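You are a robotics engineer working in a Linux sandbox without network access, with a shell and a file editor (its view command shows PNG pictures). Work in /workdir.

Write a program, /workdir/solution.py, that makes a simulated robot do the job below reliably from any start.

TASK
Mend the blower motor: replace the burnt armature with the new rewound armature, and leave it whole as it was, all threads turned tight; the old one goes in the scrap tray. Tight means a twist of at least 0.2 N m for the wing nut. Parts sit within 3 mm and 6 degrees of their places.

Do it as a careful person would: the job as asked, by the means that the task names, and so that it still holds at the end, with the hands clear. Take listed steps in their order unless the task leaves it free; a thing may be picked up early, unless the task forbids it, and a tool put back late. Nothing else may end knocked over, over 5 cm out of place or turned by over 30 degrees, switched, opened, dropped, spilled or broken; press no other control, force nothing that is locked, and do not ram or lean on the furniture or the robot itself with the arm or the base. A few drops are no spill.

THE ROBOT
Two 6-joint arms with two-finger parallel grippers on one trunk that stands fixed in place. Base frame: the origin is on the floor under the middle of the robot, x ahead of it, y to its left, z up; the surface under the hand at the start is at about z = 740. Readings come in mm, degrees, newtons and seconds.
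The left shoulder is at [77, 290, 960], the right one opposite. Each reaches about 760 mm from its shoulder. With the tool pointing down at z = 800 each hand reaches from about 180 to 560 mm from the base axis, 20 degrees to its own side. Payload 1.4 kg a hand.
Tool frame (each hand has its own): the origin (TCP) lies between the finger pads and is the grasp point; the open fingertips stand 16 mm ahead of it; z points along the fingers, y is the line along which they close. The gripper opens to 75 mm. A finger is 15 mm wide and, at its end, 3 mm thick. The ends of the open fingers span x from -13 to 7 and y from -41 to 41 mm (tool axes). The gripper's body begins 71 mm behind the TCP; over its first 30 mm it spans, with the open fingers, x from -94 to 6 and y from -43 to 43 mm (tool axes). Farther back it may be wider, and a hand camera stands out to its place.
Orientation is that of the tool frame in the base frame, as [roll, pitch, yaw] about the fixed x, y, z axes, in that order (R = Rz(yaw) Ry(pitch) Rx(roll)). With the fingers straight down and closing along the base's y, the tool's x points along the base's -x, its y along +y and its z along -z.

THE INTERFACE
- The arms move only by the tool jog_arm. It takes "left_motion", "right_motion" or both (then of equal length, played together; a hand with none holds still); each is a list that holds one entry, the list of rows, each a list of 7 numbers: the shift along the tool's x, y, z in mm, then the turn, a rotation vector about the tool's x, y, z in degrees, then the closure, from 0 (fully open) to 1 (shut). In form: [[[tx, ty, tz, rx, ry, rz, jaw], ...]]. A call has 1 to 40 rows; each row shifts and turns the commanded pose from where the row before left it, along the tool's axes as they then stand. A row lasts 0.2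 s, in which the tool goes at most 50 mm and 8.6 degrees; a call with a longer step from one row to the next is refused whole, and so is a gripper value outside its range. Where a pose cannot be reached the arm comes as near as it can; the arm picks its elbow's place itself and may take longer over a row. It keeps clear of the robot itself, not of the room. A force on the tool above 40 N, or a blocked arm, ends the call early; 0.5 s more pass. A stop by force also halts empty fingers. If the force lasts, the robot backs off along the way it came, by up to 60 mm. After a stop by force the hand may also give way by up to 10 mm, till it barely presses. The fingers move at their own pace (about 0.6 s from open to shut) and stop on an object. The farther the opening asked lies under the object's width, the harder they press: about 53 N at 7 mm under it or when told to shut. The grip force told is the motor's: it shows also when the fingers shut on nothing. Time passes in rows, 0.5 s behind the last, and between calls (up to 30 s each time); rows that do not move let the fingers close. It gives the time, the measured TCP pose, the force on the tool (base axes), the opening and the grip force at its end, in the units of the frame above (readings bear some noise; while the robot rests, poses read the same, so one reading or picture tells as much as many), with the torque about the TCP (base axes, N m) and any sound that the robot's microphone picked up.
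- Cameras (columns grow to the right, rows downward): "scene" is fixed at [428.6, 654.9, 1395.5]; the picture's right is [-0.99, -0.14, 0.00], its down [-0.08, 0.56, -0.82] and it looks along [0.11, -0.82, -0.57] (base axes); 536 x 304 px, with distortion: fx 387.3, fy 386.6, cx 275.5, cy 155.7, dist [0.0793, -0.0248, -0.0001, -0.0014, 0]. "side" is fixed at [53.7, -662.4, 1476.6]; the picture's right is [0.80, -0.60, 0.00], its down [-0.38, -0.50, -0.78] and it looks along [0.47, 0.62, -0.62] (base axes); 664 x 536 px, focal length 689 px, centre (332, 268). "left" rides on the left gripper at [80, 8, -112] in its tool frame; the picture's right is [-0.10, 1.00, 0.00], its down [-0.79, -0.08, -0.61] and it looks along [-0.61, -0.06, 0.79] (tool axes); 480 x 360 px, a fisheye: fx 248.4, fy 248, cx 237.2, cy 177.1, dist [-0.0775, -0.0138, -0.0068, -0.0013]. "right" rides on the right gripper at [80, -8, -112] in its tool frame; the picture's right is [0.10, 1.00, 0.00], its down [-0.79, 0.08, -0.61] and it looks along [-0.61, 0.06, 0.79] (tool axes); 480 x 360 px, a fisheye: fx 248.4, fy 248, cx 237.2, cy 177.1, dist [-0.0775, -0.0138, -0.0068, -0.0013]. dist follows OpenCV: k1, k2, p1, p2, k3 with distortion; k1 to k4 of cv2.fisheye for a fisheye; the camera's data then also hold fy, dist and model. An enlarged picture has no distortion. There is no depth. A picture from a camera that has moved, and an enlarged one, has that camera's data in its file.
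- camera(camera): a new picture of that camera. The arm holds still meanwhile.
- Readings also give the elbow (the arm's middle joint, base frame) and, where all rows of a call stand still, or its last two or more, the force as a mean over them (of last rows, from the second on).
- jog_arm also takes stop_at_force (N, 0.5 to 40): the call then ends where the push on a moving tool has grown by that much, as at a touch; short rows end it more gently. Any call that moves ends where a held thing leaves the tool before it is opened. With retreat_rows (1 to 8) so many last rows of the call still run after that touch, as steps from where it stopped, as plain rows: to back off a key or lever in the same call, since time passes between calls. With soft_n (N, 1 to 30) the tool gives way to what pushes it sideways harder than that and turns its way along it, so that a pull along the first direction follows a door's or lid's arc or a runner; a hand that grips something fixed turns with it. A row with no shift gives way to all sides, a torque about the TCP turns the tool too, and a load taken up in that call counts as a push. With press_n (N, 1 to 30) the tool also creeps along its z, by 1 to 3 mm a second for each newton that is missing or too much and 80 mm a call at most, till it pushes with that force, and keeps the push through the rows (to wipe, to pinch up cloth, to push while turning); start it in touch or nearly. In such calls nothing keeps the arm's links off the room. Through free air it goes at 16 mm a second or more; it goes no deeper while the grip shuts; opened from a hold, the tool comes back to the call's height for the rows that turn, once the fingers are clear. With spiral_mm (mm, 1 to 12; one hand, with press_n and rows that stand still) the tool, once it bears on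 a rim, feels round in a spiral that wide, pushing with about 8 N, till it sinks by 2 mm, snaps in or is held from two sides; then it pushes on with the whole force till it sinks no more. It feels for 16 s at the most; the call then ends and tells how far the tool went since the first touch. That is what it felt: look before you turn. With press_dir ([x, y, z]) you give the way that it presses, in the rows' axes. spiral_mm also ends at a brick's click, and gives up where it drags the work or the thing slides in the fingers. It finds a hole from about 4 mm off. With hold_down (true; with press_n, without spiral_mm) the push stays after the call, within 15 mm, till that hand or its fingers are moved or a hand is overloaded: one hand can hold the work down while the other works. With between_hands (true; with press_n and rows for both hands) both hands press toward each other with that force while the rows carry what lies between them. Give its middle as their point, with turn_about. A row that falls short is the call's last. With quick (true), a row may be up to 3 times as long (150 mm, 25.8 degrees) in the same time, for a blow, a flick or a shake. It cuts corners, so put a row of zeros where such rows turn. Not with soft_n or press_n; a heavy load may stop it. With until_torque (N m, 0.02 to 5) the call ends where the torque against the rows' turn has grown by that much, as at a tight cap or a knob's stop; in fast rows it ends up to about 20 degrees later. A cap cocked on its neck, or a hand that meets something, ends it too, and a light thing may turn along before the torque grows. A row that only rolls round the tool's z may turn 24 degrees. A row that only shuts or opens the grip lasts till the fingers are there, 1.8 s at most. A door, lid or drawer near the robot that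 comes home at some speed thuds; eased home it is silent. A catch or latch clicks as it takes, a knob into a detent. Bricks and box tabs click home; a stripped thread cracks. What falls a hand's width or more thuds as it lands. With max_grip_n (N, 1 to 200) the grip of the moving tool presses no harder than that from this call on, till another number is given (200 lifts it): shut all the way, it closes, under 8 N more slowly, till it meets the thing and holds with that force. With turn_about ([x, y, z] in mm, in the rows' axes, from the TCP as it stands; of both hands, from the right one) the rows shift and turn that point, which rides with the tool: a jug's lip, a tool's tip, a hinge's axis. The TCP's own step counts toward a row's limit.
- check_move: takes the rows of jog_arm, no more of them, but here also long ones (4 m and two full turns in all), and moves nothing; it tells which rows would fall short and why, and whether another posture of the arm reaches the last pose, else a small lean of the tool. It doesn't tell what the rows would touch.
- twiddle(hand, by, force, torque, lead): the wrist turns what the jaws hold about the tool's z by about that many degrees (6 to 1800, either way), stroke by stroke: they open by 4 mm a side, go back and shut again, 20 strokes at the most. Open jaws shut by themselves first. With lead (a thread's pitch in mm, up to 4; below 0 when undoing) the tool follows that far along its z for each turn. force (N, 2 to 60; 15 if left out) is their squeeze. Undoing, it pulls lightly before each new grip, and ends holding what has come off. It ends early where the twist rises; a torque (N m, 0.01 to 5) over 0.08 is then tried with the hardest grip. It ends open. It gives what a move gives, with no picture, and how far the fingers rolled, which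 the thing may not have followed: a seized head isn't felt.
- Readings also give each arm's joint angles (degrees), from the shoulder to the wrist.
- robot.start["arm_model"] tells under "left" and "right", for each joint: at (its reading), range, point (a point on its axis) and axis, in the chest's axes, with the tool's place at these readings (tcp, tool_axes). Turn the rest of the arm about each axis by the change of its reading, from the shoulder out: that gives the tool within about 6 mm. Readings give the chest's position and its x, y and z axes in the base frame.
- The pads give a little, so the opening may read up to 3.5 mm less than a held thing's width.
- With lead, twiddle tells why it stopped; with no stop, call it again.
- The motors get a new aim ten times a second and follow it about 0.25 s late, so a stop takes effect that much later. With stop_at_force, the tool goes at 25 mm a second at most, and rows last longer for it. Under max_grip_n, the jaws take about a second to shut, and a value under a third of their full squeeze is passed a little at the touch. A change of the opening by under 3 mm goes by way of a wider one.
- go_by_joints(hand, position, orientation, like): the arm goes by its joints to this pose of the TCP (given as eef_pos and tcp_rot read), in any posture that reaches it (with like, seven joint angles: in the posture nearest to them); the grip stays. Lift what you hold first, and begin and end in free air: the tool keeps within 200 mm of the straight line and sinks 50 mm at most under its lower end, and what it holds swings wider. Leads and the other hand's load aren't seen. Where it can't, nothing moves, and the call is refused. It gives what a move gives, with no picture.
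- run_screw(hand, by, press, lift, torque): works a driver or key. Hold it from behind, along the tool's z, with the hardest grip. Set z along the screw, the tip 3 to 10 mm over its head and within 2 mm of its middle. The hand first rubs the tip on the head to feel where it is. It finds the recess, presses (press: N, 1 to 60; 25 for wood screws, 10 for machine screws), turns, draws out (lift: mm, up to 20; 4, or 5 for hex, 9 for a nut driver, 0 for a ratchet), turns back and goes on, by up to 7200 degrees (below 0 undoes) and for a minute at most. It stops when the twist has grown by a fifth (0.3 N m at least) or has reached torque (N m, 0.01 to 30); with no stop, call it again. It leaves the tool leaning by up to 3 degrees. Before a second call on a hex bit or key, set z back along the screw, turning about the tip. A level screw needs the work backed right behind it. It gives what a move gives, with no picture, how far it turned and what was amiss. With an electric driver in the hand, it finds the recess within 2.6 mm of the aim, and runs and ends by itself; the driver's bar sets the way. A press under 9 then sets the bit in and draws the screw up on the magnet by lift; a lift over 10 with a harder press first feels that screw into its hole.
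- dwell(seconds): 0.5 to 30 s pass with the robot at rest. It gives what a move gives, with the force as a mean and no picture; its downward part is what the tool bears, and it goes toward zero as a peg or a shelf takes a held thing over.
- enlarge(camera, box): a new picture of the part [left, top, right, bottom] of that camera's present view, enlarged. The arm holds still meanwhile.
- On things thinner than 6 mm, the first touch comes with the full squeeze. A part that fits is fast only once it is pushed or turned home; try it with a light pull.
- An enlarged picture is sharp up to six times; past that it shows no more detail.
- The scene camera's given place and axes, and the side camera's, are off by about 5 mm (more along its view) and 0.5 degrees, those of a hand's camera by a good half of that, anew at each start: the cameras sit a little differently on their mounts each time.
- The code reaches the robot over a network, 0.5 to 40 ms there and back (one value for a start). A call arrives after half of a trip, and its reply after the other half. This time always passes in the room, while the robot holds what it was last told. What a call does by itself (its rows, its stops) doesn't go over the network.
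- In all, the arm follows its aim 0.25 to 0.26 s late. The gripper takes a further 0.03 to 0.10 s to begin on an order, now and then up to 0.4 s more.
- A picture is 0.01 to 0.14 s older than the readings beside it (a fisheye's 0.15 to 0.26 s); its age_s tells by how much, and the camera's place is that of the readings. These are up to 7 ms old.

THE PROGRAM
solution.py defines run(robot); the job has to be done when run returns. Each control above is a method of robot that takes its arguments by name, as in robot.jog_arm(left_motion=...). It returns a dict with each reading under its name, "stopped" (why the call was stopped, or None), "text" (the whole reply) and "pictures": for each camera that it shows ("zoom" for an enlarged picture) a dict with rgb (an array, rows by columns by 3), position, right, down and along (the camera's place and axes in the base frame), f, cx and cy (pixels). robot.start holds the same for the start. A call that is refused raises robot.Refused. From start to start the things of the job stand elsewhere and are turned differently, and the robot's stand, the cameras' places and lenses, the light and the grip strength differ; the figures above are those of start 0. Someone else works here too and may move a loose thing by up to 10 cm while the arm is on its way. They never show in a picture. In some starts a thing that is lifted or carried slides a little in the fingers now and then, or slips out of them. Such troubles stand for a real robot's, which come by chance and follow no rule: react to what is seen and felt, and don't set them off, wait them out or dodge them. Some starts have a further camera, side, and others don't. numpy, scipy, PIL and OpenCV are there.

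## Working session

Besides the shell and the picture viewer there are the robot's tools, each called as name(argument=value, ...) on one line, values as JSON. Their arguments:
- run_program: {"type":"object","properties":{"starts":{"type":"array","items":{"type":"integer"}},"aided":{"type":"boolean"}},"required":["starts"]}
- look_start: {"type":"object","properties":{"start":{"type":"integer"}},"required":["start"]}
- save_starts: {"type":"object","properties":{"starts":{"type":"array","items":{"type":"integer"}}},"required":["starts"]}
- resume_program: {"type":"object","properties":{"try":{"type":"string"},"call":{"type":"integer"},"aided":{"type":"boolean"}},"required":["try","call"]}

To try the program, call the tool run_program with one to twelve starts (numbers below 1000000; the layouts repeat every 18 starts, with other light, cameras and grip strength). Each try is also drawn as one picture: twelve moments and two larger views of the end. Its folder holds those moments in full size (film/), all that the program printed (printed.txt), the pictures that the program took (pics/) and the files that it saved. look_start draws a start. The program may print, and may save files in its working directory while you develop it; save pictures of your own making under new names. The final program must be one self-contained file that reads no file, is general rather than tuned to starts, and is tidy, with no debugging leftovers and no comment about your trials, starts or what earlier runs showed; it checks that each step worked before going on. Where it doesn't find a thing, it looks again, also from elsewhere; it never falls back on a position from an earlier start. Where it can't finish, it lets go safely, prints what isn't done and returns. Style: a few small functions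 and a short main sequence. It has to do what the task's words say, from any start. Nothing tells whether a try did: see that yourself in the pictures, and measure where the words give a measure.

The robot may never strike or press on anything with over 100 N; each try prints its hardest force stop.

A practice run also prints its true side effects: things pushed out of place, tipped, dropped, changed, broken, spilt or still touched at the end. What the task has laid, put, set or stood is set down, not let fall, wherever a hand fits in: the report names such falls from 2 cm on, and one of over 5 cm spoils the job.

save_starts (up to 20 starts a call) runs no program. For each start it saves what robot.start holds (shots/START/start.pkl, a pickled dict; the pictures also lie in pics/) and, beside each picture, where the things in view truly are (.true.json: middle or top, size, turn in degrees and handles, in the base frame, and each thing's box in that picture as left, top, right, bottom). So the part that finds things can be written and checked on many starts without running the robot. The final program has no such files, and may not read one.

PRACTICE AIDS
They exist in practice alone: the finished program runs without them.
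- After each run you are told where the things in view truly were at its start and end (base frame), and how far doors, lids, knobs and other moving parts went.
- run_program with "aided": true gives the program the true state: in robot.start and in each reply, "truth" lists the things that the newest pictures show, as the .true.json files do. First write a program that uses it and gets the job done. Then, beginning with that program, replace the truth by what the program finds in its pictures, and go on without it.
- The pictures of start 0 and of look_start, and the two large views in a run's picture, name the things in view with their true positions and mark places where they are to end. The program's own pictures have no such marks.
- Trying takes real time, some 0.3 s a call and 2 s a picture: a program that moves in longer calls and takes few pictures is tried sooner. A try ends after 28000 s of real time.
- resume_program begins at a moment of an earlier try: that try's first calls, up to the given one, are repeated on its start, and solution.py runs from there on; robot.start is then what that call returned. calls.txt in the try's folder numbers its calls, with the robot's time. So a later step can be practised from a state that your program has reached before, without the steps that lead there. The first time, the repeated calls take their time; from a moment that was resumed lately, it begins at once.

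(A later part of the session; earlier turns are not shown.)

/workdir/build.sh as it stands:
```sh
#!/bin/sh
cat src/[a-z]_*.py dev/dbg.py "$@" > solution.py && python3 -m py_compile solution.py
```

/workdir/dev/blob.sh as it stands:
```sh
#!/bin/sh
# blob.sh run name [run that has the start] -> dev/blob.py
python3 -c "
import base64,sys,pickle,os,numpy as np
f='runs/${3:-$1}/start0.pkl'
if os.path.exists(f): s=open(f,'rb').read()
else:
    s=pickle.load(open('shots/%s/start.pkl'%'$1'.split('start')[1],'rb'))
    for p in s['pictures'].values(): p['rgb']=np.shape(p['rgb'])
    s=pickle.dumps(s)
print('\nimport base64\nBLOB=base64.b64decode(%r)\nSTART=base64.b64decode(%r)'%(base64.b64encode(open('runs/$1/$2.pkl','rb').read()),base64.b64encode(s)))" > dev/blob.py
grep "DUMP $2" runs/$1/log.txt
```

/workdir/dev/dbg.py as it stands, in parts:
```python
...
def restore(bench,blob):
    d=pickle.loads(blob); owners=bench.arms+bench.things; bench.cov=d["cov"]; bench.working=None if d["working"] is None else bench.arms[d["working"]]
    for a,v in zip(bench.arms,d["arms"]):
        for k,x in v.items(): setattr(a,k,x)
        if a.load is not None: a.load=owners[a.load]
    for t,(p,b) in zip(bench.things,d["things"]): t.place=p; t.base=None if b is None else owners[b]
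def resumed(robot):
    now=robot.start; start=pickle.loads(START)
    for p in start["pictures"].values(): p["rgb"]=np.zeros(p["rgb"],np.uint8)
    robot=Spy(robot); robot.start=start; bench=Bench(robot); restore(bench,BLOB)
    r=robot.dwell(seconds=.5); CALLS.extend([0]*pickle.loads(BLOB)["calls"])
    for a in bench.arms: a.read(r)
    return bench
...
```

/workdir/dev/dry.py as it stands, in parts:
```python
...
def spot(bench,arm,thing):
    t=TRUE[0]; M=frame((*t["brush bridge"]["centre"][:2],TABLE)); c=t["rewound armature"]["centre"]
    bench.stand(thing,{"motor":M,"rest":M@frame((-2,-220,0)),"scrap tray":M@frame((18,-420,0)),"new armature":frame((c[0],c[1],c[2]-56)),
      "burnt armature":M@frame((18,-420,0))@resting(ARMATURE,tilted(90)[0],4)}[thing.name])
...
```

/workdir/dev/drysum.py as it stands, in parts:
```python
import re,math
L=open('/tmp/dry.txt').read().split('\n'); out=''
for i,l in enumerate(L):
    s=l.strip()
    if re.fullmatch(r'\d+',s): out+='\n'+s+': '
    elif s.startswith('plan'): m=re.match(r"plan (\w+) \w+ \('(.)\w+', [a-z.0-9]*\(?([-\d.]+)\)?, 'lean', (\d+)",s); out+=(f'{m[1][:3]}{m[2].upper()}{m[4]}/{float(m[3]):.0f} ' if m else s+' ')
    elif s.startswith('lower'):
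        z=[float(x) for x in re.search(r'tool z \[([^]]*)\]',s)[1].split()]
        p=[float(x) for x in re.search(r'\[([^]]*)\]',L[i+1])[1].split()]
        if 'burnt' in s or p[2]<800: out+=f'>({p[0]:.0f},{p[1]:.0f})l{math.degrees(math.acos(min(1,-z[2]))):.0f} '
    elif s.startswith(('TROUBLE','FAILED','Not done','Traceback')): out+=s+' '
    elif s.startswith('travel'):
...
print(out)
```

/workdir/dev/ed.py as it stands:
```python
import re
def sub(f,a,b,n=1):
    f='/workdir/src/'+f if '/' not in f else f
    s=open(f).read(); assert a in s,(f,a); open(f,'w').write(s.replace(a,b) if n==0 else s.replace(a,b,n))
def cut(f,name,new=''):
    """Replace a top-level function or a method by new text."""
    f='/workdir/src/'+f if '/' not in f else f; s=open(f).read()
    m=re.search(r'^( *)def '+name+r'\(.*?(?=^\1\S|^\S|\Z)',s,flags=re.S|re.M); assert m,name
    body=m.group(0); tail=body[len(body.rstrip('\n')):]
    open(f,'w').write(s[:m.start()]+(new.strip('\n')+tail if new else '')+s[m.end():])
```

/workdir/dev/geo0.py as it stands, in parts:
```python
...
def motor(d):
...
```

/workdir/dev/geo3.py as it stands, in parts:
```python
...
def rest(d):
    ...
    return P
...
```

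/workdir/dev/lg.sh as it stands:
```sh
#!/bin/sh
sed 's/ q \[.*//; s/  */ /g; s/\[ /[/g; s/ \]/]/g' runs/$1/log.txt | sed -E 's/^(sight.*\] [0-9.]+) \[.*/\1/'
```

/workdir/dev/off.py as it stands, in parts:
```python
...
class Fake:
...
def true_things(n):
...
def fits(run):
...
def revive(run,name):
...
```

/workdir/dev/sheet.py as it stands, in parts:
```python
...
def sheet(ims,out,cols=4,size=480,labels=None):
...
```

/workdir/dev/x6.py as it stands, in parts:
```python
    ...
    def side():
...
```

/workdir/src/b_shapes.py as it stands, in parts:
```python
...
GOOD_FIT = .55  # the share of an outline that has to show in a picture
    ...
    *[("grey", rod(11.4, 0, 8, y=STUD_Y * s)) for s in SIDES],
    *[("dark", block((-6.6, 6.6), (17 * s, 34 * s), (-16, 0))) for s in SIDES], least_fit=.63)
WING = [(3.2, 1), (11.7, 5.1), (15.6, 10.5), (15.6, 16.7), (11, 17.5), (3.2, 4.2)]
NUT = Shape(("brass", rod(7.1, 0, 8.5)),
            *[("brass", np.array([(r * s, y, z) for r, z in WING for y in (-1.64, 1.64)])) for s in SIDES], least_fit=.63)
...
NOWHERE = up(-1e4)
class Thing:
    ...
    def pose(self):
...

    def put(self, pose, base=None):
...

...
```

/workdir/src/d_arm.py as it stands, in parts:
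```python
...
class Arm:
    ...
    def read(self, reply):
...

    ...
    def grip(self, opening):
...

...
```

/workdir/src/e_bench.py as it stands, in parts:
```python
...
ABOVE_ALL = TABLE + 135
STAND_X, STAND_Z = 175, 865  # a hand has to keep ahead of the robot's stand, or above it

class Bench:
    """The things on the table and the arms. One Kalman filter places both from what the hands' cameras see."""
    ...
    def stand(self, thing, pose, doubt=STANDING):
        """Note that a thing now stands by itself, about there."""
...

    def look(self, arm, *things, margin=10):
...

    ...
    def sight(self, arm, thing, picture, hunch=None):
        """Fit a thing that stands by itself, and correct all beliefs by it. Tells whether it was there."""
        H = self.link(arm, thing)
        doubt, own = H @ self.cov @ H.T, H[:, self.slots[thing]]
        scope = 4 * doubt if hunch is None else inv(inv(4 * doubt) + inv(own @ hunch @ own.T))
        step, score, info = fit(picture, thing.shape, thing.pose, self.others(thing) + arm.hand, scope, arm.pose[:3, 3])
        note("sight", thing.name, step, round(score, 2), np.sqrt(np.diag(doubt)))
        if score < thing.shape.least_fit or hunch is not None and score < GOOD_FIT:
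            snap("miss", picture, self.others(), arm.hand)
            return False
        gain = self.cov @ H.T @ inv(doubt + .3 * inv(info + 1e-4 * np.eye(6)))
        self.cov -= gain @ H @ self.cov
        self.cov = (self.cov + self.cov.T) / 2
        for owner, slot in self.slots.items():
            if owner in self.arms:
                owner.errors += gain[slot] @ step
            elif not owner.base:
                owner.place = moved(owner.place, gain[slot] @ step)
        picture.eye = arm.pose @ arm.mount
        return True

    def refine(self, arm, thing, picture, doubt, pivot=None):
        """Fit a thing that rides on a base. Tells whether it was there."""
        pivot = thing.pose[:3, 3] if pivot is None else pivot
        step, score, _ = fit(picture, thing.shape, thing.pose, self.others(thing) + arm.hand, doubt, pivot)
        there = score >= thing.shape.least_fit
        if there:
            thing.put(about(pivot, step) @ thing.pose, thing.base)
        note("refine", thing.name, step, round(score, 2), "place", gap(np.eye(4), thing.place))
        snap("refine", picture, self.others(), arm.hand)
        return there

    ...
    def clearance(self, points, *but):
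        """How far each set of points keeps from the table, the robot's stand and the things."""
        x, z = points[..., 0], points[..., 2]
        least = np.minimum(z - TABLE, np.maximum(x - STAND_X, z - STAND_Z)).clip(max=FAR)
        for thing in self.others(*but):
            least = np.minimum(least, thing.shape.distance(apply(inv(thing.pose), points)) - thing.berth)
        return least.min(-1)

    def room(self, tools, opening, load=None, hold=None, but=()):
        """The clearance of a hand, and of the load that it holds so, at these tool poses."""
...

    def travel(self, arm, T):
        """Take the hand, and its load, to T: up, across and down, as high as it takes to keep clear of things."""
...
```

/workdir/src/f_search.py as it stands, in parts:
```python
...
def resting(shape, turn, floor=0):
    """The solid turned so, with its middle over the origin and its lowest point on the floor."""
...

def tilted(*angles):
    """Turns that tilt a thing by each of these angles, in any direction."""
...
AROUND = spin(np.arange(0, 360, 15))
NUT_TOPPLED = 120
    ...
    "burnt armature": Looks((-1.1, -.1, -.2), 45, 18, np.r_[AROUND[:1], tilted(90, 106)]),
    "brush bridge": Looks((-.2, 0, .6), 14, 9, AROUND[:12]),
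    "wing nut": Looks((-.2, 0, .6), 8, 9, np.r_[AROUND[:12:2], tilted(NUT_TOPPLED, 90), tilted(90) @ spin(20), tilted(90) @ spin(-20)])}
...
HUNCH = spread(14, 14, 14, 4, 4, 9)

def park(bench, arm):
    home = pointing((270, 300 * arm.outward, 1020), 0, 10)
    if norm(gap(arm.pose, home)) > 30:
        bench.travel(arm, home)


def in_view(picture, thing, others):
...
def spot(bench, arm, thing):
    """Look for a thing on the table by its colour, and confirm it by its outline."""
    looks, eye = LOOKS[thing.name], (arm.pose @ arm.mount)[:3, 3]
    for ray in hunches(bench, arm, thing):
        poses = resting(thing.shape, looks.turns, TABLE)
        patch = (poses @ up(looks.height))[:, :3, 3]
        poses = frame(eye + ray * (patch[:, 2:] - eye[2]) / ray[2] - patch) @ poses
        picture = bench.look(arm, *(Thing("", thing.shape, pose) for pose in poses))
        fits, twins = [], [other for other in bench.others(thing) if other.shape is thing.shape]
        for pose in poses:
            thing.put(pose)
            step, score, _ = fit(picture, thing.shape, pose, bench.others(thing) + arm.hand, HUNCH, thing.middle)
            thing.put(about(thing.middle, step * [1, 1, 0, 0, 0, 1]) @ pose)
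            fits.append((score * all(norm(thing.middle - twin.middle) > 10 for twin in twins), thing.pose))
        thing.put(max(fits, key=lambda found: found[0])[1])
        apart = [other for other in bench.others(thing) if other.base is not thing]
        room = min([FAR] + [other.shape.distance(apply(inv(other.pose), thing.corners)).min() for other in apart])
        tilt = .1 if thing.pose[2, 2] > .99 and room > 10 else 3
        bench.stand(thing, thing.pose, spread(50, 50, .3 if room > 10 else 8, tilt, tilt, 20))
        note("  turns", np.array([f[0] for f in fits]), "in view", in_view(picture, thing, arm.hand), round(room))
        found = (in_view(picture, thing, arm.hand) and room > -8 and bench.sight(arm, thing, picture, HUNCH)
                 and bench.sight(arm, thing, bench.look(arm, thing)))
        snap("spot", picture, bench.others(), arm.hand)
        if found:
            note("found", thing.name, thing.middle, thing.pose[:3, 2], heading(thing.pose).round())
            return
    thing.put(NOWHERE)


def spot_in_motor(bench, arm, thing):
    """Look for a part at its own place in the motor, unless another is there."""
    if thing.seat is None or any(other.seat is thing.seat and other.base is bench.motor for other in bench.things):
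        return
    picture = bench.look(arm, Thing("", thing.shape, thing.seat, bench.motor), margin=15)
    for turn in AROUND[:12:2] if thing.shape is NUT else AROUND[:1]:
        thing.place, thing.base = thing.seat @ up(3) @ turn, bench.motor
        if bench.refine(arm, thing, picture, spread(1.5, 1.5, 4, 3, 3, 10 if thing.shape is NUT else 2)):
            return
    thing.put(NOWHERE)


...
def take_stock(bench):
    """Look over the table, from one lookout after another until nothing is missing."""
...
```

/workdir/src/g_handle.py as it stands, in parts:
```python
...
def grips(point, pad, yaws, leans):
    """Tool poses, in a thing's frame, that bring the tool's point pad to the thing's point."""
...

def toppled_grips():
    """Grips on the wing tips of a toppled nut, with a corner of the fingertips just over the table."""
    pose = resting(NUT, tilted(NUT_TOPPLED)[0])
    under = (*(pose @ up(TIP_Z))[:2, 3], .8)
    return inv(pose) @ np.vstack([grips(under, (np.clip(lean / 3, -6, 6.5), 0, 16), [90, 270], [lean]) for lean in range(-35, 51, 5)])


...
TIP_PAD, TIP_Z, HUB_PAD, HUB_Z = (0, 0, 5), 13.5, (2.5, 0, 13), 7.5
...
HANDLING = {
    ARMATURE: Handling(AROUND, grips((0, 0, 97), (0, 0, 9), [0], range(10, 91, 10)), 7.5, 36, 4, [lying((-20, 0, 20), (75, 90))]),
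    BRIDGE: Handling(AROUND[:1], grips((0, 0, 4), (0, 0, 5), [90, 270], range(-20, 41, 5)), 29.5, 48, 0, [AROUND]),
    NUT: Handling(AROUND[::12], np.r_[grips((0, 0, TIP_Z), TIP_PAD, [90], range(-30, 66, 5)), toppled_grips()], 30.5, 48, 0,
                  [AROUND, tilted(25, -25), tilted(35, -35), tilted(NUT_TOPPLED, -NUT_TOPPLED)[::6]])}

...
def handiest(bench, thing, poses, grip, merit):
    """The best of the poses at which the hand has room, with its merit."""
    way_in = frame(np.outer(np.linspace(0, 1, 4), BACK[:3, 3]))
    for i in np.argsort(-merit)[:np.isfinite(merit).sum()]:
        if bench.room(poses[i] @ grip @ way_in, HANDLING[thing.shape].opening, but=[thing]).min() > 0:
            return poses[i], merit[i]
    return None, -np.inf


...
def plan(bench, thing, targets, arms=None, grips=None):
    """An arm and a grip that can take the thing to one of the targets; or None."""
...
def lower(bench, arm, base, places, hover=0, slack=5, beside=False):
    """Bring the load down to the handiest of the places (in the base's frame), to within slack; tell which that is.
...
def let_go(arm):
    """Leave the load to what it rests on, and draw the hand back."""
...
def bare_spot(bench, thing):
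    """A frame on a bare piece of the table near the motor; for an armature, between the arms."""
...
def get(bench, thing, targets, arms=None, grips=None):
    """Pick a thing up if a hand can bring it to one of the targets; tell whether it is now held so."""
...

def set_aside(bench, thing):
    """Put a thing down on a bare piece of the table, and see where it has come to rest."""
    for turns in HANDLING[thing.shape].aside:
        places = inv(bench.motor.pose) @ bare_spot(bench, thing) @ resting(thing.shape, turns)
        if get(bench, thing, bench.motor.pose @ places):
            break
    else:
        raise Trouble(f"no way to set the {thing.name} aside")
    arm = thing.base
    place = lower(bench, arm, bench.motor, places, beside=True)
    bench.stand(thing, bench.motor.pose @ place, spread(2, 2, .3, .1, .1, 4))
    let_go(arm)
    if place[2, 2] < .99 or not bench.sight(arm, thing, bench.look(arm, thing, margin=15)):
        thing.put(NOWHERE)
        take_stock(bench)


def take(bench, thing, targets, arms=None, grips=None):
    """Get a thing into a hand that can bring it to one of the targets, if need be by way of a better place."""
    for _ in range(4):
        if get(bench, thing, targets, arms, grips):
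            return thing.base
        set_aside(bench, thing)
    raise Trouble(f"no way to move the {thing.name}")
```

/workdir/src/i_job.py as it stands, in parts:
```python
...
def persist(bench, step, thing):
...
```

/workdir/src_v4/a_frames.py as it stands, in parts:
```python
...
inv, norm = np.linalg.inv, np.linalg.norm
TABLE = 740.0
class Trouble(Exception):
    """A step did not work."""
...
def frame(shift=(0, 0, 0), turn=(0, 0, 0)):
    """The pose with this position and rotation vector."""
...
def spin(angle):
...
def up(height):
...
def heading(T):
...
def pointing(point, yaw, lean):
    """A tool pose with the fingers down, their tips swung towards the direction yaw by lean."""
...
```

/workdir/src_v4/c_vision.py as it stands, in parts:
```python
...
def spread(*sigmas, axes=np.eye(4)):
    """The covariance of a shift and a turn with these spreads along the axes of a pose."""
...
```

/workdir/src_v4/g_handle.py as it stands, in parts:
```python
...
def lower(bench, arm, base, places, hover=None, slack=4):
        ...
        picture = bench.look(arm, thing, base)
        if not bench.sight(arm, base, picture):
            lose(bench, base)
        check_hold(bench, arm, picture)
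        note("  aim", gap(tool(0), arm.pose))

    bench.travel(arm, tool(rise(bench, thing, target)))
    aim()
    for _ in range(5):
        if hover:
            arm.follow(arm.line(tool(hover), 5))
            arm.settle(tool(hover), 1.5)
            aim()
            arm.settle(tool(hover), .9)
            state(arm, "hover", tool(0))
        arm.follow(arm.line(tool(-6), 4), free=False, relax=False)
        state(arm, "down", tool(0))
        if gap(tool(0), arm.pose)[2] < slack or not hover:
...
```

```bash
cd /workdir; export PYTHONPATH=$PYTHONPATH:dev OMP_NUM_THREADS=1; cat > dev/nutplan.py <<'EOF'
from off import *
def note(*a): pass
for n in map(int,sys.argv[1:]):
  b=Bench(Fake(n)); t=true_things(n); M=frame((*t["brush bridge"]["centre"][:2],TABLE)); c=t["rewound armature"]["centre"]
  b.stand(b.motor,M); b.stand(b.rest,M@frame((-2,-220,0))); b.stand(b.tray,M@frame((18,-420,0))); b.stand(b.new,frame((c[0],c[1],c[2]-56)))
  b.nuts[0].put(bare_spot(b,b.nuts[0])); nut=b.nuts[1]; S=bare_spot(b,nut); print(n,S[:2,3],end=' ')
  for yaw in range(0,360,30):
    nut.put(S@resting(NUT,spin(yaw)@frame(turn=(120,0,0))))
    way=plan(b,nut,S@resting(NUT,HANDLING[NUT].aside[2]))
    T=way and nut.pose@way[1]
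    print(yaw,way and way[0].side[0]+str(round(np.degrees(np.arccos(-.9999*T[2,2])))) or '-',end='; ')
  print(flush=True)
EOF
python3 dev/nutplan.py 0 1 3 5 > /tmp/a.txt & python3 dev/nutplan.py 7 8 10 16; wait; cat /tmp/a.txt
```

```text
7 [370. 100.] plan wing nut ('right', np.float64(22.7), 'lean', 70)
0 r50; plan wing nut ('right', np.float64(24.0), 'lean', 85)
30 r35; plan wing nut None
60 -; plan wing nut None
90 -; plan wing nut None
120 -; plan wing nut None
150 -; plan wing nut ('left', np.float64(24.0), 'lean', 85)
180 l35; plan wing nut ('left', np.float64(24.0), 'lean', 70)
210 l50; plan wing nut ('right', np.float64(14.9), 'lean', 85)
240 r35; plan wing nut None
270 -; plan wing nut ('left', np.float64(22.0), 'lean', 85)
300 l35; plan wing nut ('right', np.float64(24.0), 'lean', 70)
330 r50; 
8 [370. 250.] plan wing nut ('left', np.float64(24.0), 'lean', 85)
0 l35; plan wing nut ('left', np.float64(20.8), 'lean', 85)
30 l35; plan wing nut None
60 -; plan wing nut None
90 -; plan wing nut None
120 -; plan wing nut None
150 -; plan wing nut ('left', np.float64(24.0), 'lean', 85)
180 l35; plan wing nut ('left', np.float64(24.0), 'lean', 70)
210 l50; plan wing nut None
240 -; plan wing nut None
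270 -; plan wing nut None
300 -; plan wing nut ('left', np.float64(24.0), 'lean', 70)
330 l50; 
10 [370. 320.] plan wing nut None
0 -; plan wing nut None
30 -; plan wing nut None
60 -; plan wing nut None
90 -; plan wing nut None
120 -; plan wing nut ('left', np.float64(24.0), 'lean', 85)
150 l35; plan wing nut ('left', np.float64(24.0), 'lean', 85)
180 l35; plan wing nut ('left', np.float64(24.0), 'lean', 70)
210 l50; plan wing nut None
240 -; plan wing nut None
270 -; plan wing nut None
300 -; plan wing nut ('left', np.float64(24.0), 'lean', 70)
330 l50; 
16 [390. 410.] plan wing nut None
0 -; plan wing nut None
30 -; plan wing nut None
60 -; plan wing nut None
90 -; plan wing nut None
120 -; plan wing nut None
150 -; plan wing nut ('left', np.float64(24.8), 'lean', 85)
180 l35; plan wing nut ('left', np.float64(23.2), 'lean', 85)
210 l35; plan wing nut ('left', np.float64(24.8), 'lean', 70)
240 l50; plan wing nut None
270 -; plan wing nut ('left', np.float64(20.8), 'lean', 70)
300 l50; plan wing nut ('left', np.float64(24.0), 'lean', 70)
330 l50; 
0 [370.  50.] plan wing nut ('right', np.float64(22.7), 'lean', 70)
0 r50; plan wing nut ('right', np.float64(24.0), 'lean', 85)
30 r35; plan wing nut None
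60 -; plan wing nut None
90 -; plan wing nut None
120 -; plan wing nut ('left', np.float64(16.0), 'lean', 70)
150 l50; plan wing nut ('left', np.float64(22.7), 'lean', 70)
180 l50; plan wing nut ('left', np.float64(24.0), 'lean', 70)
210 l50; plan wing nut ('right', np.float64(22.0), 'lean', 85)
240 r35; plan wing nut None
270 -; plan wing nut ('left', np.float64(22.0), 'lean', 85)
300 l35; plan wing nut ('right', np.float64(24.0), 'lean', 70)
330 r50; 
1 [350. 200.] plan wing nut ('left', np.float64(24.0), 'lean', 85)
0 l35; plan wing nut ('right', np.float64(19.7), 'lean', 70)
30 r50; plan wing nut None
60 -; plan wing nut None
90 -; plan wing nut None
120 -; plan wing nut None
150 -; plan wing nut ('left', np.float64(21.9), 'lean', 70)
180 l50; plan wing nut ('left', np.float64(24.0), 'lean', 70)
210 l50; plan wing nut None
240 -; plan wing nut None
270 -; plan wing nut None
300 -; plan wing nut ('left', np.float64(23.2), 'lean', 85)
330 l35; 
3 [390. 310.] plan wing nut None
0 -; plan wing nut None
30 -; plan wing nut None
60 -; plan wing nut None
90 -; plan wing nut None
120 -; plan wing nut ('left', np.float64(22.3), 'lean', 85)
150 l35; plan wing nut ('left', np.float64(24.8), 'lean', 85)
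180 l35; plan wing nut ('left', np.float64(24.0), 'lean', 70)
210 l50; plan wing nut ('left', np.float64(24.8), 'lean', 70)
240 l50; plan wing nut None
270 -; plan wing nut ('left', np.float64(24.5), 'lean', 70)
300 l50; plan wing nut ('left', np.float64(24.0), 'lean', 70)
330 l50; 
5 [370. 150.] plan wing nut ('right', np.float64(22.7), 'lean', 70)
0 r50; plan wing nut ('right', np.float64(24.0), 'lean', 85)
30 r35; plan wing nut None
60 -; plan wing nut None
90 -; plan wing nut None
120 -; plan wing nut None
150 -; plan wing nut ('left', np.float64(24.0), 'lean', 85)
180 l35; plan wing nut ('left', np.float64(24.0), 'lean', 70)
210 l50; plan wing nut None
240 -; plan wing nut None
270 -; plan wing nut ('left', np.float64(22.0), 'lean', 85)
300 l35; plan wing nut ('right', np.float64(24.0), 'lean', 70)
330 r50; 
```

```bash
cd /workdir; export PYTHONPATH=$PYTHONPATH:dev; python3 - <<'EOF'
from ed import *
sub('g_handle.py','tilted(NUT_TOPPLED, -NUT_TOPPLED)[::6]]','tilted(NUT_TOPPLED)[6:8]]')
EOF
cat > dev/x18.py <<'EOF'

def drop(bench, nut, height, tilt):
    S = bare_spot(bench, nut)
    arm = take(bench, nut, S @ AROUND, [bench.arms[0]], grips((0, 0, TIP_Z), TIP_PAD, [90], [5]))
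    bench.travel(arm, up(height) @ S @ frame(turn=(0, 0, 30 * tilt)) @ pointing((0, 0, 25), 0, tilt * 5))
    nut.put(NOWHERE); arm.load = None
    arm.grip(48); note("DROPPED", height)


def run(robot):
    bench = resumed(robot)
    nut = bench.nuts[1]
    for k, height in enumerate((60, 100, 150, 40, 120)):
        if not persist(bench, lambda b, n: drop(b, n, height, k % 3), nut):
            break
EOF
sh dev/blob.sh 040_start70 trouble183; ./build.sh dev/blob.py dev/x18.py
```

```text
DUMP trouble183.pkl 183
```

resume_program(try="040_start70", call=183)

```text
start 70: the program ran to its end; ended at 452 s after 59 calls; force stops 0; side effects: none; picture: runs/041_start70/film.png
truly, at the start (base frame, mm): rewound armature middle [349.0, 164.0, 796.0], turned -117.0 degrees; brush bridge middle [447.0, 270.0, 831.0], turned -90.0 degrees; wing nut middle [447.0, 316.0, 848.0], turned -90.0 degrees; wing nut middle [447.0, 224.0, 848.0], turned -90.0 degrees; burnt armature middle [447.0, 270.0, 806.0], turned -90.0 degrees; scrap top [465.0, -150.0, 744.0], turned -90.0 degrees; scrap tray middle [465.0, -150.0, 755.0], turned -90.0 degrees; leaflet middle [640.0, 191.0, 873.0], turned -95.0 degrees
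truly, at the end (base frame, mm): rewound armature middle [349.0, 164.0, 796.0], turned -117.0 degrees; brush bridge middle [447.0, 270.0, 831.0], turned -90.0 degrees; wing nut middle [336.0, 372.0, 746.0], turned 54.0 degrees; wing nut middle [326.0, 347.0, 749.0], turned -57.0 degrees; burnt armature middle [447.0, 270.0, 806.0], turned -90.0 degrees; scrap top [465.0, -150.0, 744.0], turned -90.0 degrees; leaflet middle [640.0, 191.0, 873.0], turned -95.0 degrees; scrap tray middle [465.0, -150.0, 755.0], turned -90.0 degrees
Trouble: no way to set the wing nut aside.
Trouble: no way to set the wing nut aside.
Trouble: no way to set the wing nut aside.
Trouble: no way to set the wing nut aside.
Trouble: no way to set the wing nut aside.
Trouble: no way to set the wing nut aside.
```

```bash
cd /workdir; export PYTHONPATH=$PYTHONPATH:dev OMP_NUM_THREADS=1; sh dev/lg.sh 041_start70 | grep -v "^refine" | head -24 | cut -c1-330; python3 - <<'EOF'
from off import *
b=revive('040_start70','trouble183'); restore(b,open(sorted(glob.glob('runs/041_start70/trouble*.pkl'))[0],'rb').read())
for nut in b.nuts:
    T=nut.pose@HANDLING[NUT].grips; ok=T[:,2,2]<-.97
    print(nut.middle,nut.pose[:3,2],[ (o,b.room(T[ok],o,but=[nut]).max().round(1)) for o in (48,42,38,35)])
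EOF
```

```text
travel left [380. 90. 990.] level [891. 891.] spare 3.3 [23.33 25.]
sight motor [-0.03 -0.24 1.7 -0.25 0.23 -0.12] 0.85
sight scrap tray [-0.38 0.13 -0.63 0.1 -0.17 0.05] 0.79
sight rest [0.76 -0.22 -0.06 -0.03 0.08 0.06] 0.76
sight new armature [0.4 0.92 -1.14 -0.18 -0.34 0.64] 0.68
sight wing nut [-0.19 0.02 -0.01 -0. 0.07 0.14] 0.55
hunches wing nut [[328, 352]] [0.17]
 turns [0.25 0.39 0.56 0.86 0.88 0.88 0.3 0.41 0.27 0.36 0.42 0.45 0.4 0.72 0.74 0.4 0.32 0.28 0.34 0.37 0.53 0.45 0.53 0.43 0.37 0.47 0.34 0.31 0.47 0.43 0.2 0.5 0.26
 0.3 0.45 0.43 0.38 0.42 0.47 0.29 0.4 0.39 0.27 0.47 0.39 0.41 0.42 0.46 0.47 0.36 0.3 0.39 0.36 0.29] in view True 40
sight wing nut [1.57 2.16 0.04 -0.01 -0.04 0.31] 0.88
sight wing nut [-0.26 -0.04 0.04 0. -0.03 -0.04] 0.9
found wing nut [328.94 351.45 748.75] [-0. 0. 1.] 123.0
hunches wing nut [[340, 376]] [0.18]
 turns [0.5 0.4 0. 0.33 0. 0. 0.27 0. 0.26 0. 0. 0. 0.45 0.81 0.9 0.66 0.46 0.29 0.3 0.36 0. 0.53 0. 0. 0.45 0.53 0.49 0.48 0. 0.34 0.43 0.37 0.38
 0. 0. 0. 0.59 0.43 0.3 0.38 0.33 0.25 0. 0.39 0.41 0. 0. 0.51 0.62 0.46 0.36 0.28 0.43 0.4] in view True 4
sight wing nut [3.59 -3.63 -4.21 0.68 1.11 -0.18] 0.86
sight wing nut [0.95 -0.6 -1.34 0.19 0.21 -0.02] 0.89
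found wing nut [338.38 375.61 745.86] [-0.71 0.51 -0.48] -126.0
plan wing nut None
plan wing nut None
plan wing nut None
plan wing nut None
plan wing nut None
TROUBLE 201 no way to set the wing nut aside
[328.95 351.44 748.75] [-0.  0.  1.] [(48, np.float64(2.5)), (42, np.float64(2.0)), (38, np.float64(1.5)), (35, np.float64(0.8))]
[338.38 375.61 745.86] [-0.71  0.51 -0.48] [(48, np.float64(-0.3)), (42, np.float64(-0.4)), (38, np.float64(-0.2)), (35, np.float64(-0.7))]
```

```bash
cd /workdir; export PYTHONPATH=$PYTHONPATH:dev; python3 - <<'EOF'
from ed import *
sub('g_handle.py','but=[thing]).min() > 0:','but=[thing]).min() > -1.5:')
sub('f_search.py','''note("  turns", np.array([f[0] for f in fits]),''','''note("  turns", [(int(i), round(float(fits[i][0]), 2)) for i in np.argsort([-f[0] for f in fits])[:5]],''')
EOF
./build.sh dev/blob.py dev/x18.py
```

```text
(no output)
```

resume_program(try="040_start70", call=183)

```text
start 70: the program ran to its end; ended at 650 s after 143 calls; force stops 0; side effects: bl nut2 is still touched; picture: runs/042_start70/film.png
truly, at the start (base frame, mm): rewound armature middle [349.0, 164.0, 796.0], turned -117.0 degrees; brush bridge middle [447.0, 270.0, 831.0], turned -90.0 degrees; wing nut middle [447.0, 316.0, 848.0], turned -90.0 degrees; wing nut middle [447.0, 224.0, 848.0], turned -90.0 degrees; burnt armature middle [447.0, 270.0, 806.0], turned -90.0 degrees; scrap top [465.0, -150.0, 744.0], turned -90.0 degrees; scrap tray middle [465.0, -150.0, 755.0], turned -90.0 degrees; leaflet middle [640.0, 191.0, 873.0], turned -95.0 degrees
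truly, at the end (base frame, mm): rewound armature middle [349.0, 164.0, 796.0], turned -117.0 degrees; brush bridge middle [447.0, 270.0, 831.0], turned -90.0 degrees; wing nut middle [348.0, 378.0, 747.0], turned 51.0 degrees; wing nut middle [334.0, 363.0, 747.0], turned 3.0 degrees; burnt armature middle [447.0, 270.0, 806.0], turned -90.0 degrees; scrap top [465.0, -150.0, 744.0], turned -90.0 degrees; leaflet middle [640.0, 191.0, 873.0], turned -95.0 degrees; scrap tray middle [465.0, -150.0, 755.0], turned -90.0 degrees
Trouble: the wing nut is not where it was.
Trouble: missed the wing nut.
Trouble: the wing nut is not where it was.
Trouble: the wing nut is not where it was.
Trouble: the wing nut is not where it was.
Trouble: the wing nut is not where it was.
```

```bash
cd /workdir; sh dev/lg.sh $(ls runs | tail -1) | grep "found\|turns\|TROUBLE\|DROP\|shut\| down at\|lower\|!!\|plan.*lean" | sed 's/ F \[.*\] o / o /; s/np.float64//' | cut -c1-150
```

```text
 turns [(5, 0.89), (4, 0.88), (14, 0.77), (13, 0.73), (47, 0.55)] in view True 40
found wing nut [328.79 351.42 748.75] [-0. -0. 1.] 122.0
 turns [(14, 0.88), (13, 0.79), (25, 0.64), (43, 0.56), (28, 0.56)] in view True 4
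found wing nut [338.18 376.13 745.27] [-0.71 0.52 -0.48] -126.0
plan wing nut ('left', (28.9), 'lean', 115)
TROUBLE 206 the wing nut is not where it was
 turns [(14, 0.86), (13, 0.79), (15, 0.65), (36, 0.55), (25, 0.55)] in view True 4
found wing nut [338.35 375.92 745.66] [-0.71 0.52 -0.48] -126.0
plan wing nut ('left', (28.9), 'lean', 115)
#233 471s shut at [331.71 377.21 767.98] [-3.29 0.27 10.86 -0.26 1.3 0.1] o 0.0 38.0
TROUBLE 233 missed the wing nut
 turns [(48, 0.88), (47, 0.71), (25, 0.66), (24, 0.62), (26, 0.61)] in view True 40
found wing nut [336.76 366.87 747.35] [-0.09 1. 0.03] -176.0
 turns [(26, 0.82), (25, 0.72), (50, 0.63), (49, 0.58), (20, 0.5)] in view True 0
found wing nut [350.12 379.96 748.29] [-0.78 0.63 -0.] -129.0
plan wing nut ('left', (26.5), 'lean', 70)
TROUBLE 260 the wing nut is not where it was
 turns [(26, 0.75), (25, 0.71), (50, 0.59), (49, 0.58), (38, 0.5)] in view True 0
found wing nut [350.63 380.06 748.] [-0.78 0.63 -0.] -129.0
plan wing nut ('left', (26.5), 'lean', 70)
TROUBLE 282 the wing nut is not where it was
 turns [(26, 0.8), (49, 0.67), (50, 0.57), (38, 0.47), (15, 0.42)] in view True 1
found wing nut [350.24 379.36 748.65] [-0.78 0.63 -0.] -129.0
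plan wing nut ('left', (26.5), 'lean', 70)
TROUBLE 304 the wing nut is not where it was
 turns [(26, 0.75), (49, 0.63), (50, 0.62), (25, 0.59), (38, 0.53)] in view True 0
found wing nut [350.2 379.35 748.61] [-0.78 0.63 -0.] -129.0
plan wing nut ('left', (26.5), 'lean', 70)
TROUBLE 326 the wing nut is not where it was
```

```bash
cd /workdir; export PYTHONPATH=$PYTHONPATH:dev; sh dev/lg.sh 042_start70 | grep -v "^refine\|motor\|tray\|rest\|new arm" | sed 's/ F \[.*\] o / o /; s/np.float64//' | sed -n 10,52p | cut -c1-150; python3 - <<'EOF'
from off import *
fs=sorted(glob.glob('runs/042_start70/v*_miss.jpg')+glob.glob('runs/042_start70/v*_spot.jpg'))
sheet(fs[1:10],'my/s70.jpg',3,400)
EOF
```

```text
sight wing nut [4.4 -3.4 -5.56 0.84 0.97 0.06] 0.9
sight wing nut [-0.86 -1.82 -2.82 0.47 0.17 -0.29] 0.87
found wing nut [338.18 376.13 745.27] [-0.71 0.52 -0.48] -126.0
plan wing nut None
plan wing nut None
plan wing nut None
plan wing nut None
plan wing nut ('left', (28.9), 'lean', 115)
travel left [332.86 379.74 801.15] level [891. 891.] spare 5.0 [25. 25.]
sight wing nut [1.51 -3.37 0.39 0.78 1.84 0.1] 0.59
TROUBLE 206 the wing nut is not where it was
DUMP trouble206.pkl 206
travel left [380. 90. 990.] level [891. 891.] spare 5.0 [25. 25.]
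sight wing nut [0.13 -0.03 0.05 0.01 -0.02 0.02] 0.9
hunches wing nut [[340, 376]] [0.18]
 turns [(14, 0.86), (13, 0.79), (15, 0.65), (36, 0.55), (25, 0.55)] in view True 4
sight wing nut [4.29 -4.5 -6.14 1.02 1.02 0.01] 0.88
sight wing nut [0.64 -0.43 -0.95 0.14 0.11 0.01] 0.9
found wing nut [338.35 375.92 745.66] [-0.71 0.52 -0.48] -126.0
plan wing nut None
plan wing nut None
plan wing nut None
plan wing nut None
plan wing nut ('left', (28.9), 'lean', 115)
travel left [333.04 379.52 801.55] level [891. 891.] spare 5.0 [25. 25.]
sight wing nut [-1.65 -0.07 0.01 -2.22 -1.43 0.78] 0.7
sight wing nut [0.47 -0.64 -0.64 -0.22 -0.21 0.45] 0.63
#232 470s at grip at [334.68 378.75 767.1] [-0.32 1.81 9.98 0.18 0.55 0.08] o 48.0 0.6
#233 471s shut at [331.71 377.21 767.98] [-3.29 0.27 10.86 -0.26 1.3 0.1] o 0.0 38.0
TROUBLE 233 missed the wing nut
DUMP trouble233.pkl 233
travel left [380. 90. 990.] level [891. 891.] spare 2.0 [0.71 25.]
sight wing nut [0.65 2.5 0.91 0.52 -0.07 -0.2] 0.19
sight wing nut [2.94 -0.43 0.42 -0.21 -0.57 -0.85] 0.39
hunches wing nut [[340, 368]] [0.24]
 turns [(48, 0.88), (47, 0.71), (25, 0.66), (24, 0.62), (26, 0.61)] in view True 40
sight wing nut [2.28 -5.84 -6.96 1.57 0. 0.44] 0.86
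sight wing nut [-1.35 -3.41 -3.09 0.78 -0.34 0.07] 0.91
found wing nut [336.76 366.87 747.35] [-0.09 1. 0.03] -176.0
hunches wing nut [[356, 384]] [0.16]
 turns [(26, 0.82), (25, 0.72), (50, 0.63), (49, 0.58), (20, 0.5)] in view True 0
sight wing nut [-1.3 0.43 4.28 -0.49 0.2 -0.34] 0.77
sight wing nut [-0.07 1.23 0.19 -0.14 -0.11 0.07] 0.73
```

View /workdir/my/s70.jpg

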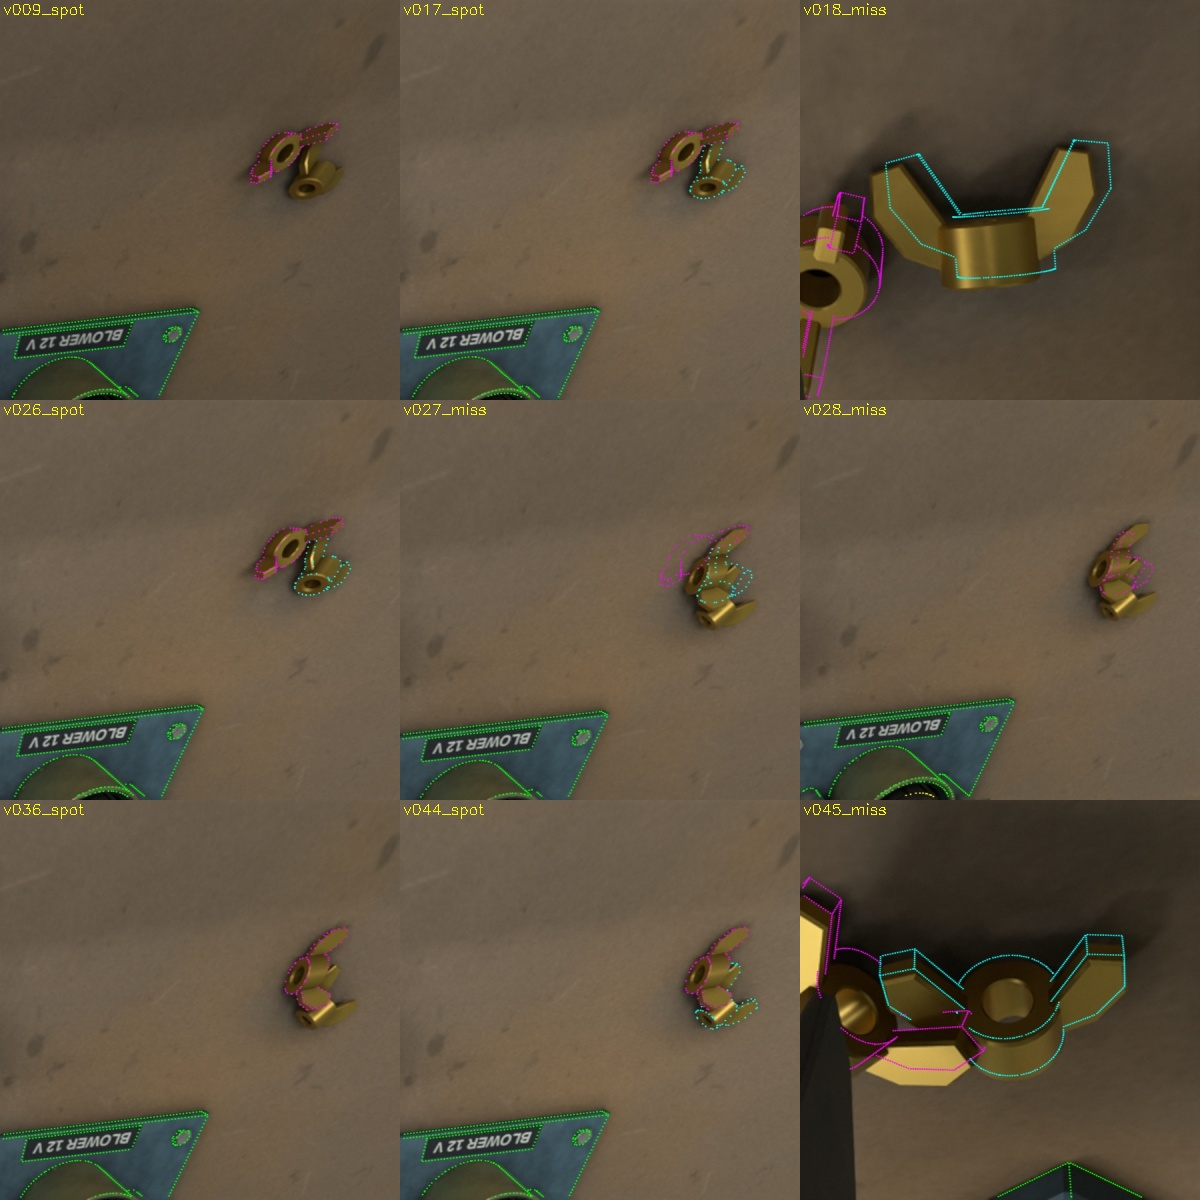

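```bash
cd /workdir; export PYTHONPATH=$PYTHONPATH:dev; python3 - <<'EOF'
from ed import *
sub('b_shapes.py',', least_fit=.63)',')',0)
sub('e_bench.py','if score < thing.shape.least_fit or hunch is not None and score < GOOD_FIT:','if score < thing.shape.least_fit:')
sub('e_bench.py','def refine(self, arm, thing, picture, doubt, pivot=None):','def refine(self, arm, thing, picture, doubt, pivot=None, least_fit=None):')
sub('e_bench.py','there = score >= thing.shape.least_fit','there = score >= (least_fit or thing.shape.least_fit)')
sub('e_bench.py','''        least = np.minimum(z - TABLE, np.maximum''','''        least = np.minimum(z - TABLE + BRUSH, np.maximum''')
sub('e_bench.py','''STAND_X, STAND_Z''','''BRUSH = 4  # the fingers may come that much nearer to the table than to things
STAND_X, STAND_Z''')
sub('f_search.py','''def park(bench''','''def sure_fit(thing):
    """The fit that it takes to believe in a thing where it was not expected."""
    return max(thing.shape.least_fit + .08, GOOD_FIT)


def park(bench''')
sub('f_search.py','''        thing.put(max(fits, key=lambda found: found[0])[1])
''','''        score, pose = max(fits, key=lambda found: found[0])
        thing.put(pose)
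''')
sub('f_search.py','''        found = (in_view(picture, thing, arm.hand) and room > -8 and bench.sight(arm, thing, picture, HUNCH)
                 and bench.sight(arm, thing, bench.look(arm, thing)))''','''        found = (score >= sure_fit(thing) and in_view(picture, thing, arm.hand) and room > -8
                 and bench.sight(arm, thing, picture, HUNCH) and bench.sight(arm, thing, bench.look(arm, thing)))''')
sub('f_search.py','''10 if thing.shape is NUT else 2)):''','''10 if thing.shape is NUT else 2), least_fit=sure_fit(thing)):''')
sub('g_handle.py','but=[thing]).min() > -1.5:','but=[thing]).min() > 3:')
cut('g_handle.py','toppled_grips','''def toppled_grips(pose):
    """Grips on the wing tips of a nut that lies toppled there, with a corner of the fingertips just over the table."""
    under, yaws = (*(pose @ up(TIP_Z))[:2, 3], TABLE + .8), heading(pose) + np.array([90, 270])
    return inv(pose) @ np.vstack([grips(under, (np.clip(lean / 3, -6, 6.5), 0, 16), yaws, [lean]) for lean in range(-35, 51, 5)])
''')
sub('g_handle.py','np.r_[grips((0, 0, TIP_Z), TIP_PAD, [90], range(-30, 66, 5)), toppled_grips()]','grips((0, 0, TIP_Z), TIP_PAD, [90], range(-30, 66, 5))')
cut('g_handle.py','set_aside','''def set_aside(bench, wanted):
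    """Put a thing, or else a nut that crowds it, on a bare piece of the table; and see where it comes to rest."""
    crowd = [nut for nut in bench.nuts if not (nut.base or wanted.base) and 0 < norm(nut.middle - wanted.middle) < 80]
    for thing, turns in [(thing, turns) for thing in [wanted] + crowd for turns in HANDLING[thing.shape].aside]:
        places = inv(bench.motor.pose) @ bare_spot(bench, thing) @ resting(thing.shape, turns)
        toppled = thing.shape is NUT and thing.pose[2, 2] < .5
        if get(bench, thing, bench.motor.pose @ places, grips=toppled_grips(thing.pose) if toppled else None):
            break
    else:
        raise Trouble(f"no way to set the {wanted.name} aside")
    arm = thing.base
    place = lower(bench, arm, bench.motor, places, beside=True)
    bench.stand(thing, bench.motor.pose @ place, spread(2, 2, .3, .1, .1, 4))
    let_go(arm)
    if place[2, 2] < .99 or not bench.sight(arm, thing, bench.look(arm, thing, margin=15)):
        thing.put(NOWHERE)
        take_stock(bench)
''')
sub('g_handle.py','for _ in range(4):\n        if get','for _ in range(5):\n        if get')
EOF
./build.sh dev/blob.py dev/x18.py; V=plan,wrench,TROUBLE,lower,travel sh dev/all.sh; python3 dev/drysum.py | cut -c1-170
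```

```text
0: >(368,109)l24 >(329,70)l11 bruL20/26 >(388,210)l20 burR40/27 >(525,-311)l39 newL40/27 bruL20/26 winL25/29 winL10/31  124  434  36940 15 
1: >(408,170)l20 >(349,200)l11 bruL20/20 >(352,90)l20 burL20/24 >(547,-161)l62 newL20/30 bruL20/20 winL20/30 winL10/25  109  428  36095 14 
2: >(368,109)l24 >(329,70)l11 bruL20/26 >(388,210)l20 burR40/27 >(525,-311)l39 newL20/30 bruL20/26 winL25/29 winL10/31  124  433  36795 15 
3: >(330,300)l0 >(390,310)l0 bruL1/27 >(330,40)l0 burL50/25 >(474,-212)l38 newL20/30 bruL1/27 winL5/31 winL5/31  103  347  32790 14 
4: >(368,109)l24 >(329,70)l11 bruL20/26 >(388,210)l20 burR40/27 >(525,-311)l39 newL40/27 bruL20/26 winL25/29 winL10/31  124  434  36950 16 
5: >(369,210)l11 >(330,170)l0 bruL5/27 >(330,310)l0 burR50/25 >(537,-281)l26 newL10/31 bruL5/27 winL10/31 winL5/30  118  352  33560 14 
6: >(369,210)l11 >(330,170)l0 bruL5/27 >(390,310)l0 burR50/25 >(537,-281)l26 newL20/30 bruL5/27 winL10/31 winL5/30  118  352  33650 15 
7: >(369,160)l14 >(330,120)l0 bruL15/27 >(391,260)l14 burR40/26 >(525,-339)l39 newR40/26 bruL15/27 winL15/30 winL5/27  123  433  36815 16 
8: >(370,310)l0 >(330,270)l0 bruL1/27 >(390,410)l0 burL40/27 >(525,-111)l39 newL40/27 bruL1/27 winL5/31 winL5/31  103  350  33375 15 
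9: >(369,160)l14 >(330,120)l0 bruL15/27 >(391,260)l14 burR40/26 >(525,-339)l39 newL40/27 bruL15/27 winL15/30 winL5/27  124  432  36670 15 
10: >(370,260)l0 >(370,330)l0 bruL1/27 >(390,430)l0 burL40/26 >(511,-160)l39 newL10/31 bruL1/27 winL5/28 winL5/31  103  346  33005 14 
11: >(330,400)l0 >(390,410)l0 bruL1/27 >(330,140)l0 burL40/27 >(475,-111)l39 newL30/29 bruL1/27 winL5/31 winL5/31  103  346  32905 14 
12: >(370,260)l0 >(330,220)l0 bruL1/27 >(390,360)l0 burL40/26 >(511,-160)l39 newL30/29 bruL1/27 winL5/28 winL5/31  103  346  32975 14 
13: >(370,260)l0 >(330,220)l0 bruL1/27 >(390,360)l0 burL40/26 >(511,-160)l39 newL10/31 bruL1/27 winL5/28 winL5/31  103  346  32945 14 
14: >(389,260)l14 >(330,250)l0 bruL15/27 >(411,360)l14 burR40/26 >(525,-261)l39 newL20/30 bruL15/27 winL15/30 winL5/27  124  432  36920 16 
15: >(330,310)l0 >(390,310)l0 bruL1/27 >(350,410)l0 burR40/25 >(487,-283)l39 newL10/31 bruL1/27 winL5/31 winL5/31  118  351  33695 15 
16: >(330,400)l0 >(390,410)l0 bruL1/27 >(330,510)l0 burL40/27 >(475,-111)l39 newL10/31 bruL1/27 winL5/31 winL5/31  103  346  33135 15 
17: >(369,210)l11 >(330,170)l0 bruL5/27 >(390,310)l0 burR50/25 >(537,-281)l26 newL30/29 bruL5/27 winL10/31 winL5/30  118  352  33690 15 
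```

resume_program(try="040_start70", call=183)

```text
start 70: the program ran to its end; ended at 1297 s after 535 calls; force stops 1, the hardest at 40 N; side effects: none; picture: runs/043_start70/film.png
truly, at the start (base frame, mm): rewound armature middle [349.0, 164.0, 796.0], turned -117.0 degrees; brush bridge middle [447.0, 270.0, 831.0], turned -90.0 degrees; wing nut middle [447.0, 316.0, 848.0], turned -90.0 degrees; wing nut middle [447.0, 224.0, 848.0], turned -90.0 degrees; burnt armature middle [447.0, 270.0, 806.0], turned -90.0 degrees; scrap top [465.0, -150.0, 744.0], turned -90.0 degrees; scrap tray middle [465.0, -150.0, 755.0], turned -90.0 degrees; leaflet middle [640.0, 191.0, 873.0], turned -95.0 degrees
truly, at the end (base frame, mm): rewound armature middle [349.0, 164.0, 796.0], turned -117.0 degrees; brush bridge middle [447.0, 270.0, 831.0], turned -90.0 degrees; wing nut middle [324.0, 378.0, 749.0], turned 119.0 degrees; wing nut middle [326.0, 311.0, 749.0], turned -75.0 degrees; burnt armature middle [447.0, 270.0, 806.0], turned -90.0 degrees; scrap top [465.0, -150.0, 744.0], turned -90.0 degrees; scrap tray middle [465.0, -150.0, 755.0], turned -90.0 degrees; leaflet middle [640.0, 191.0, 873.0], turned -95.0 degrees
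Trouble: the wing nut is not where it was.
Trouble: the wing nut is not where it was.
Trouble: the wing nut is not where it was.
Trouble: the wing nut is not where it was.
Trouble: the left arm stopped in row 3 (left hand): the force on the tool passed its limit at 40 N (the readings are from after the stop); the commanded pose is now the measured one.
```

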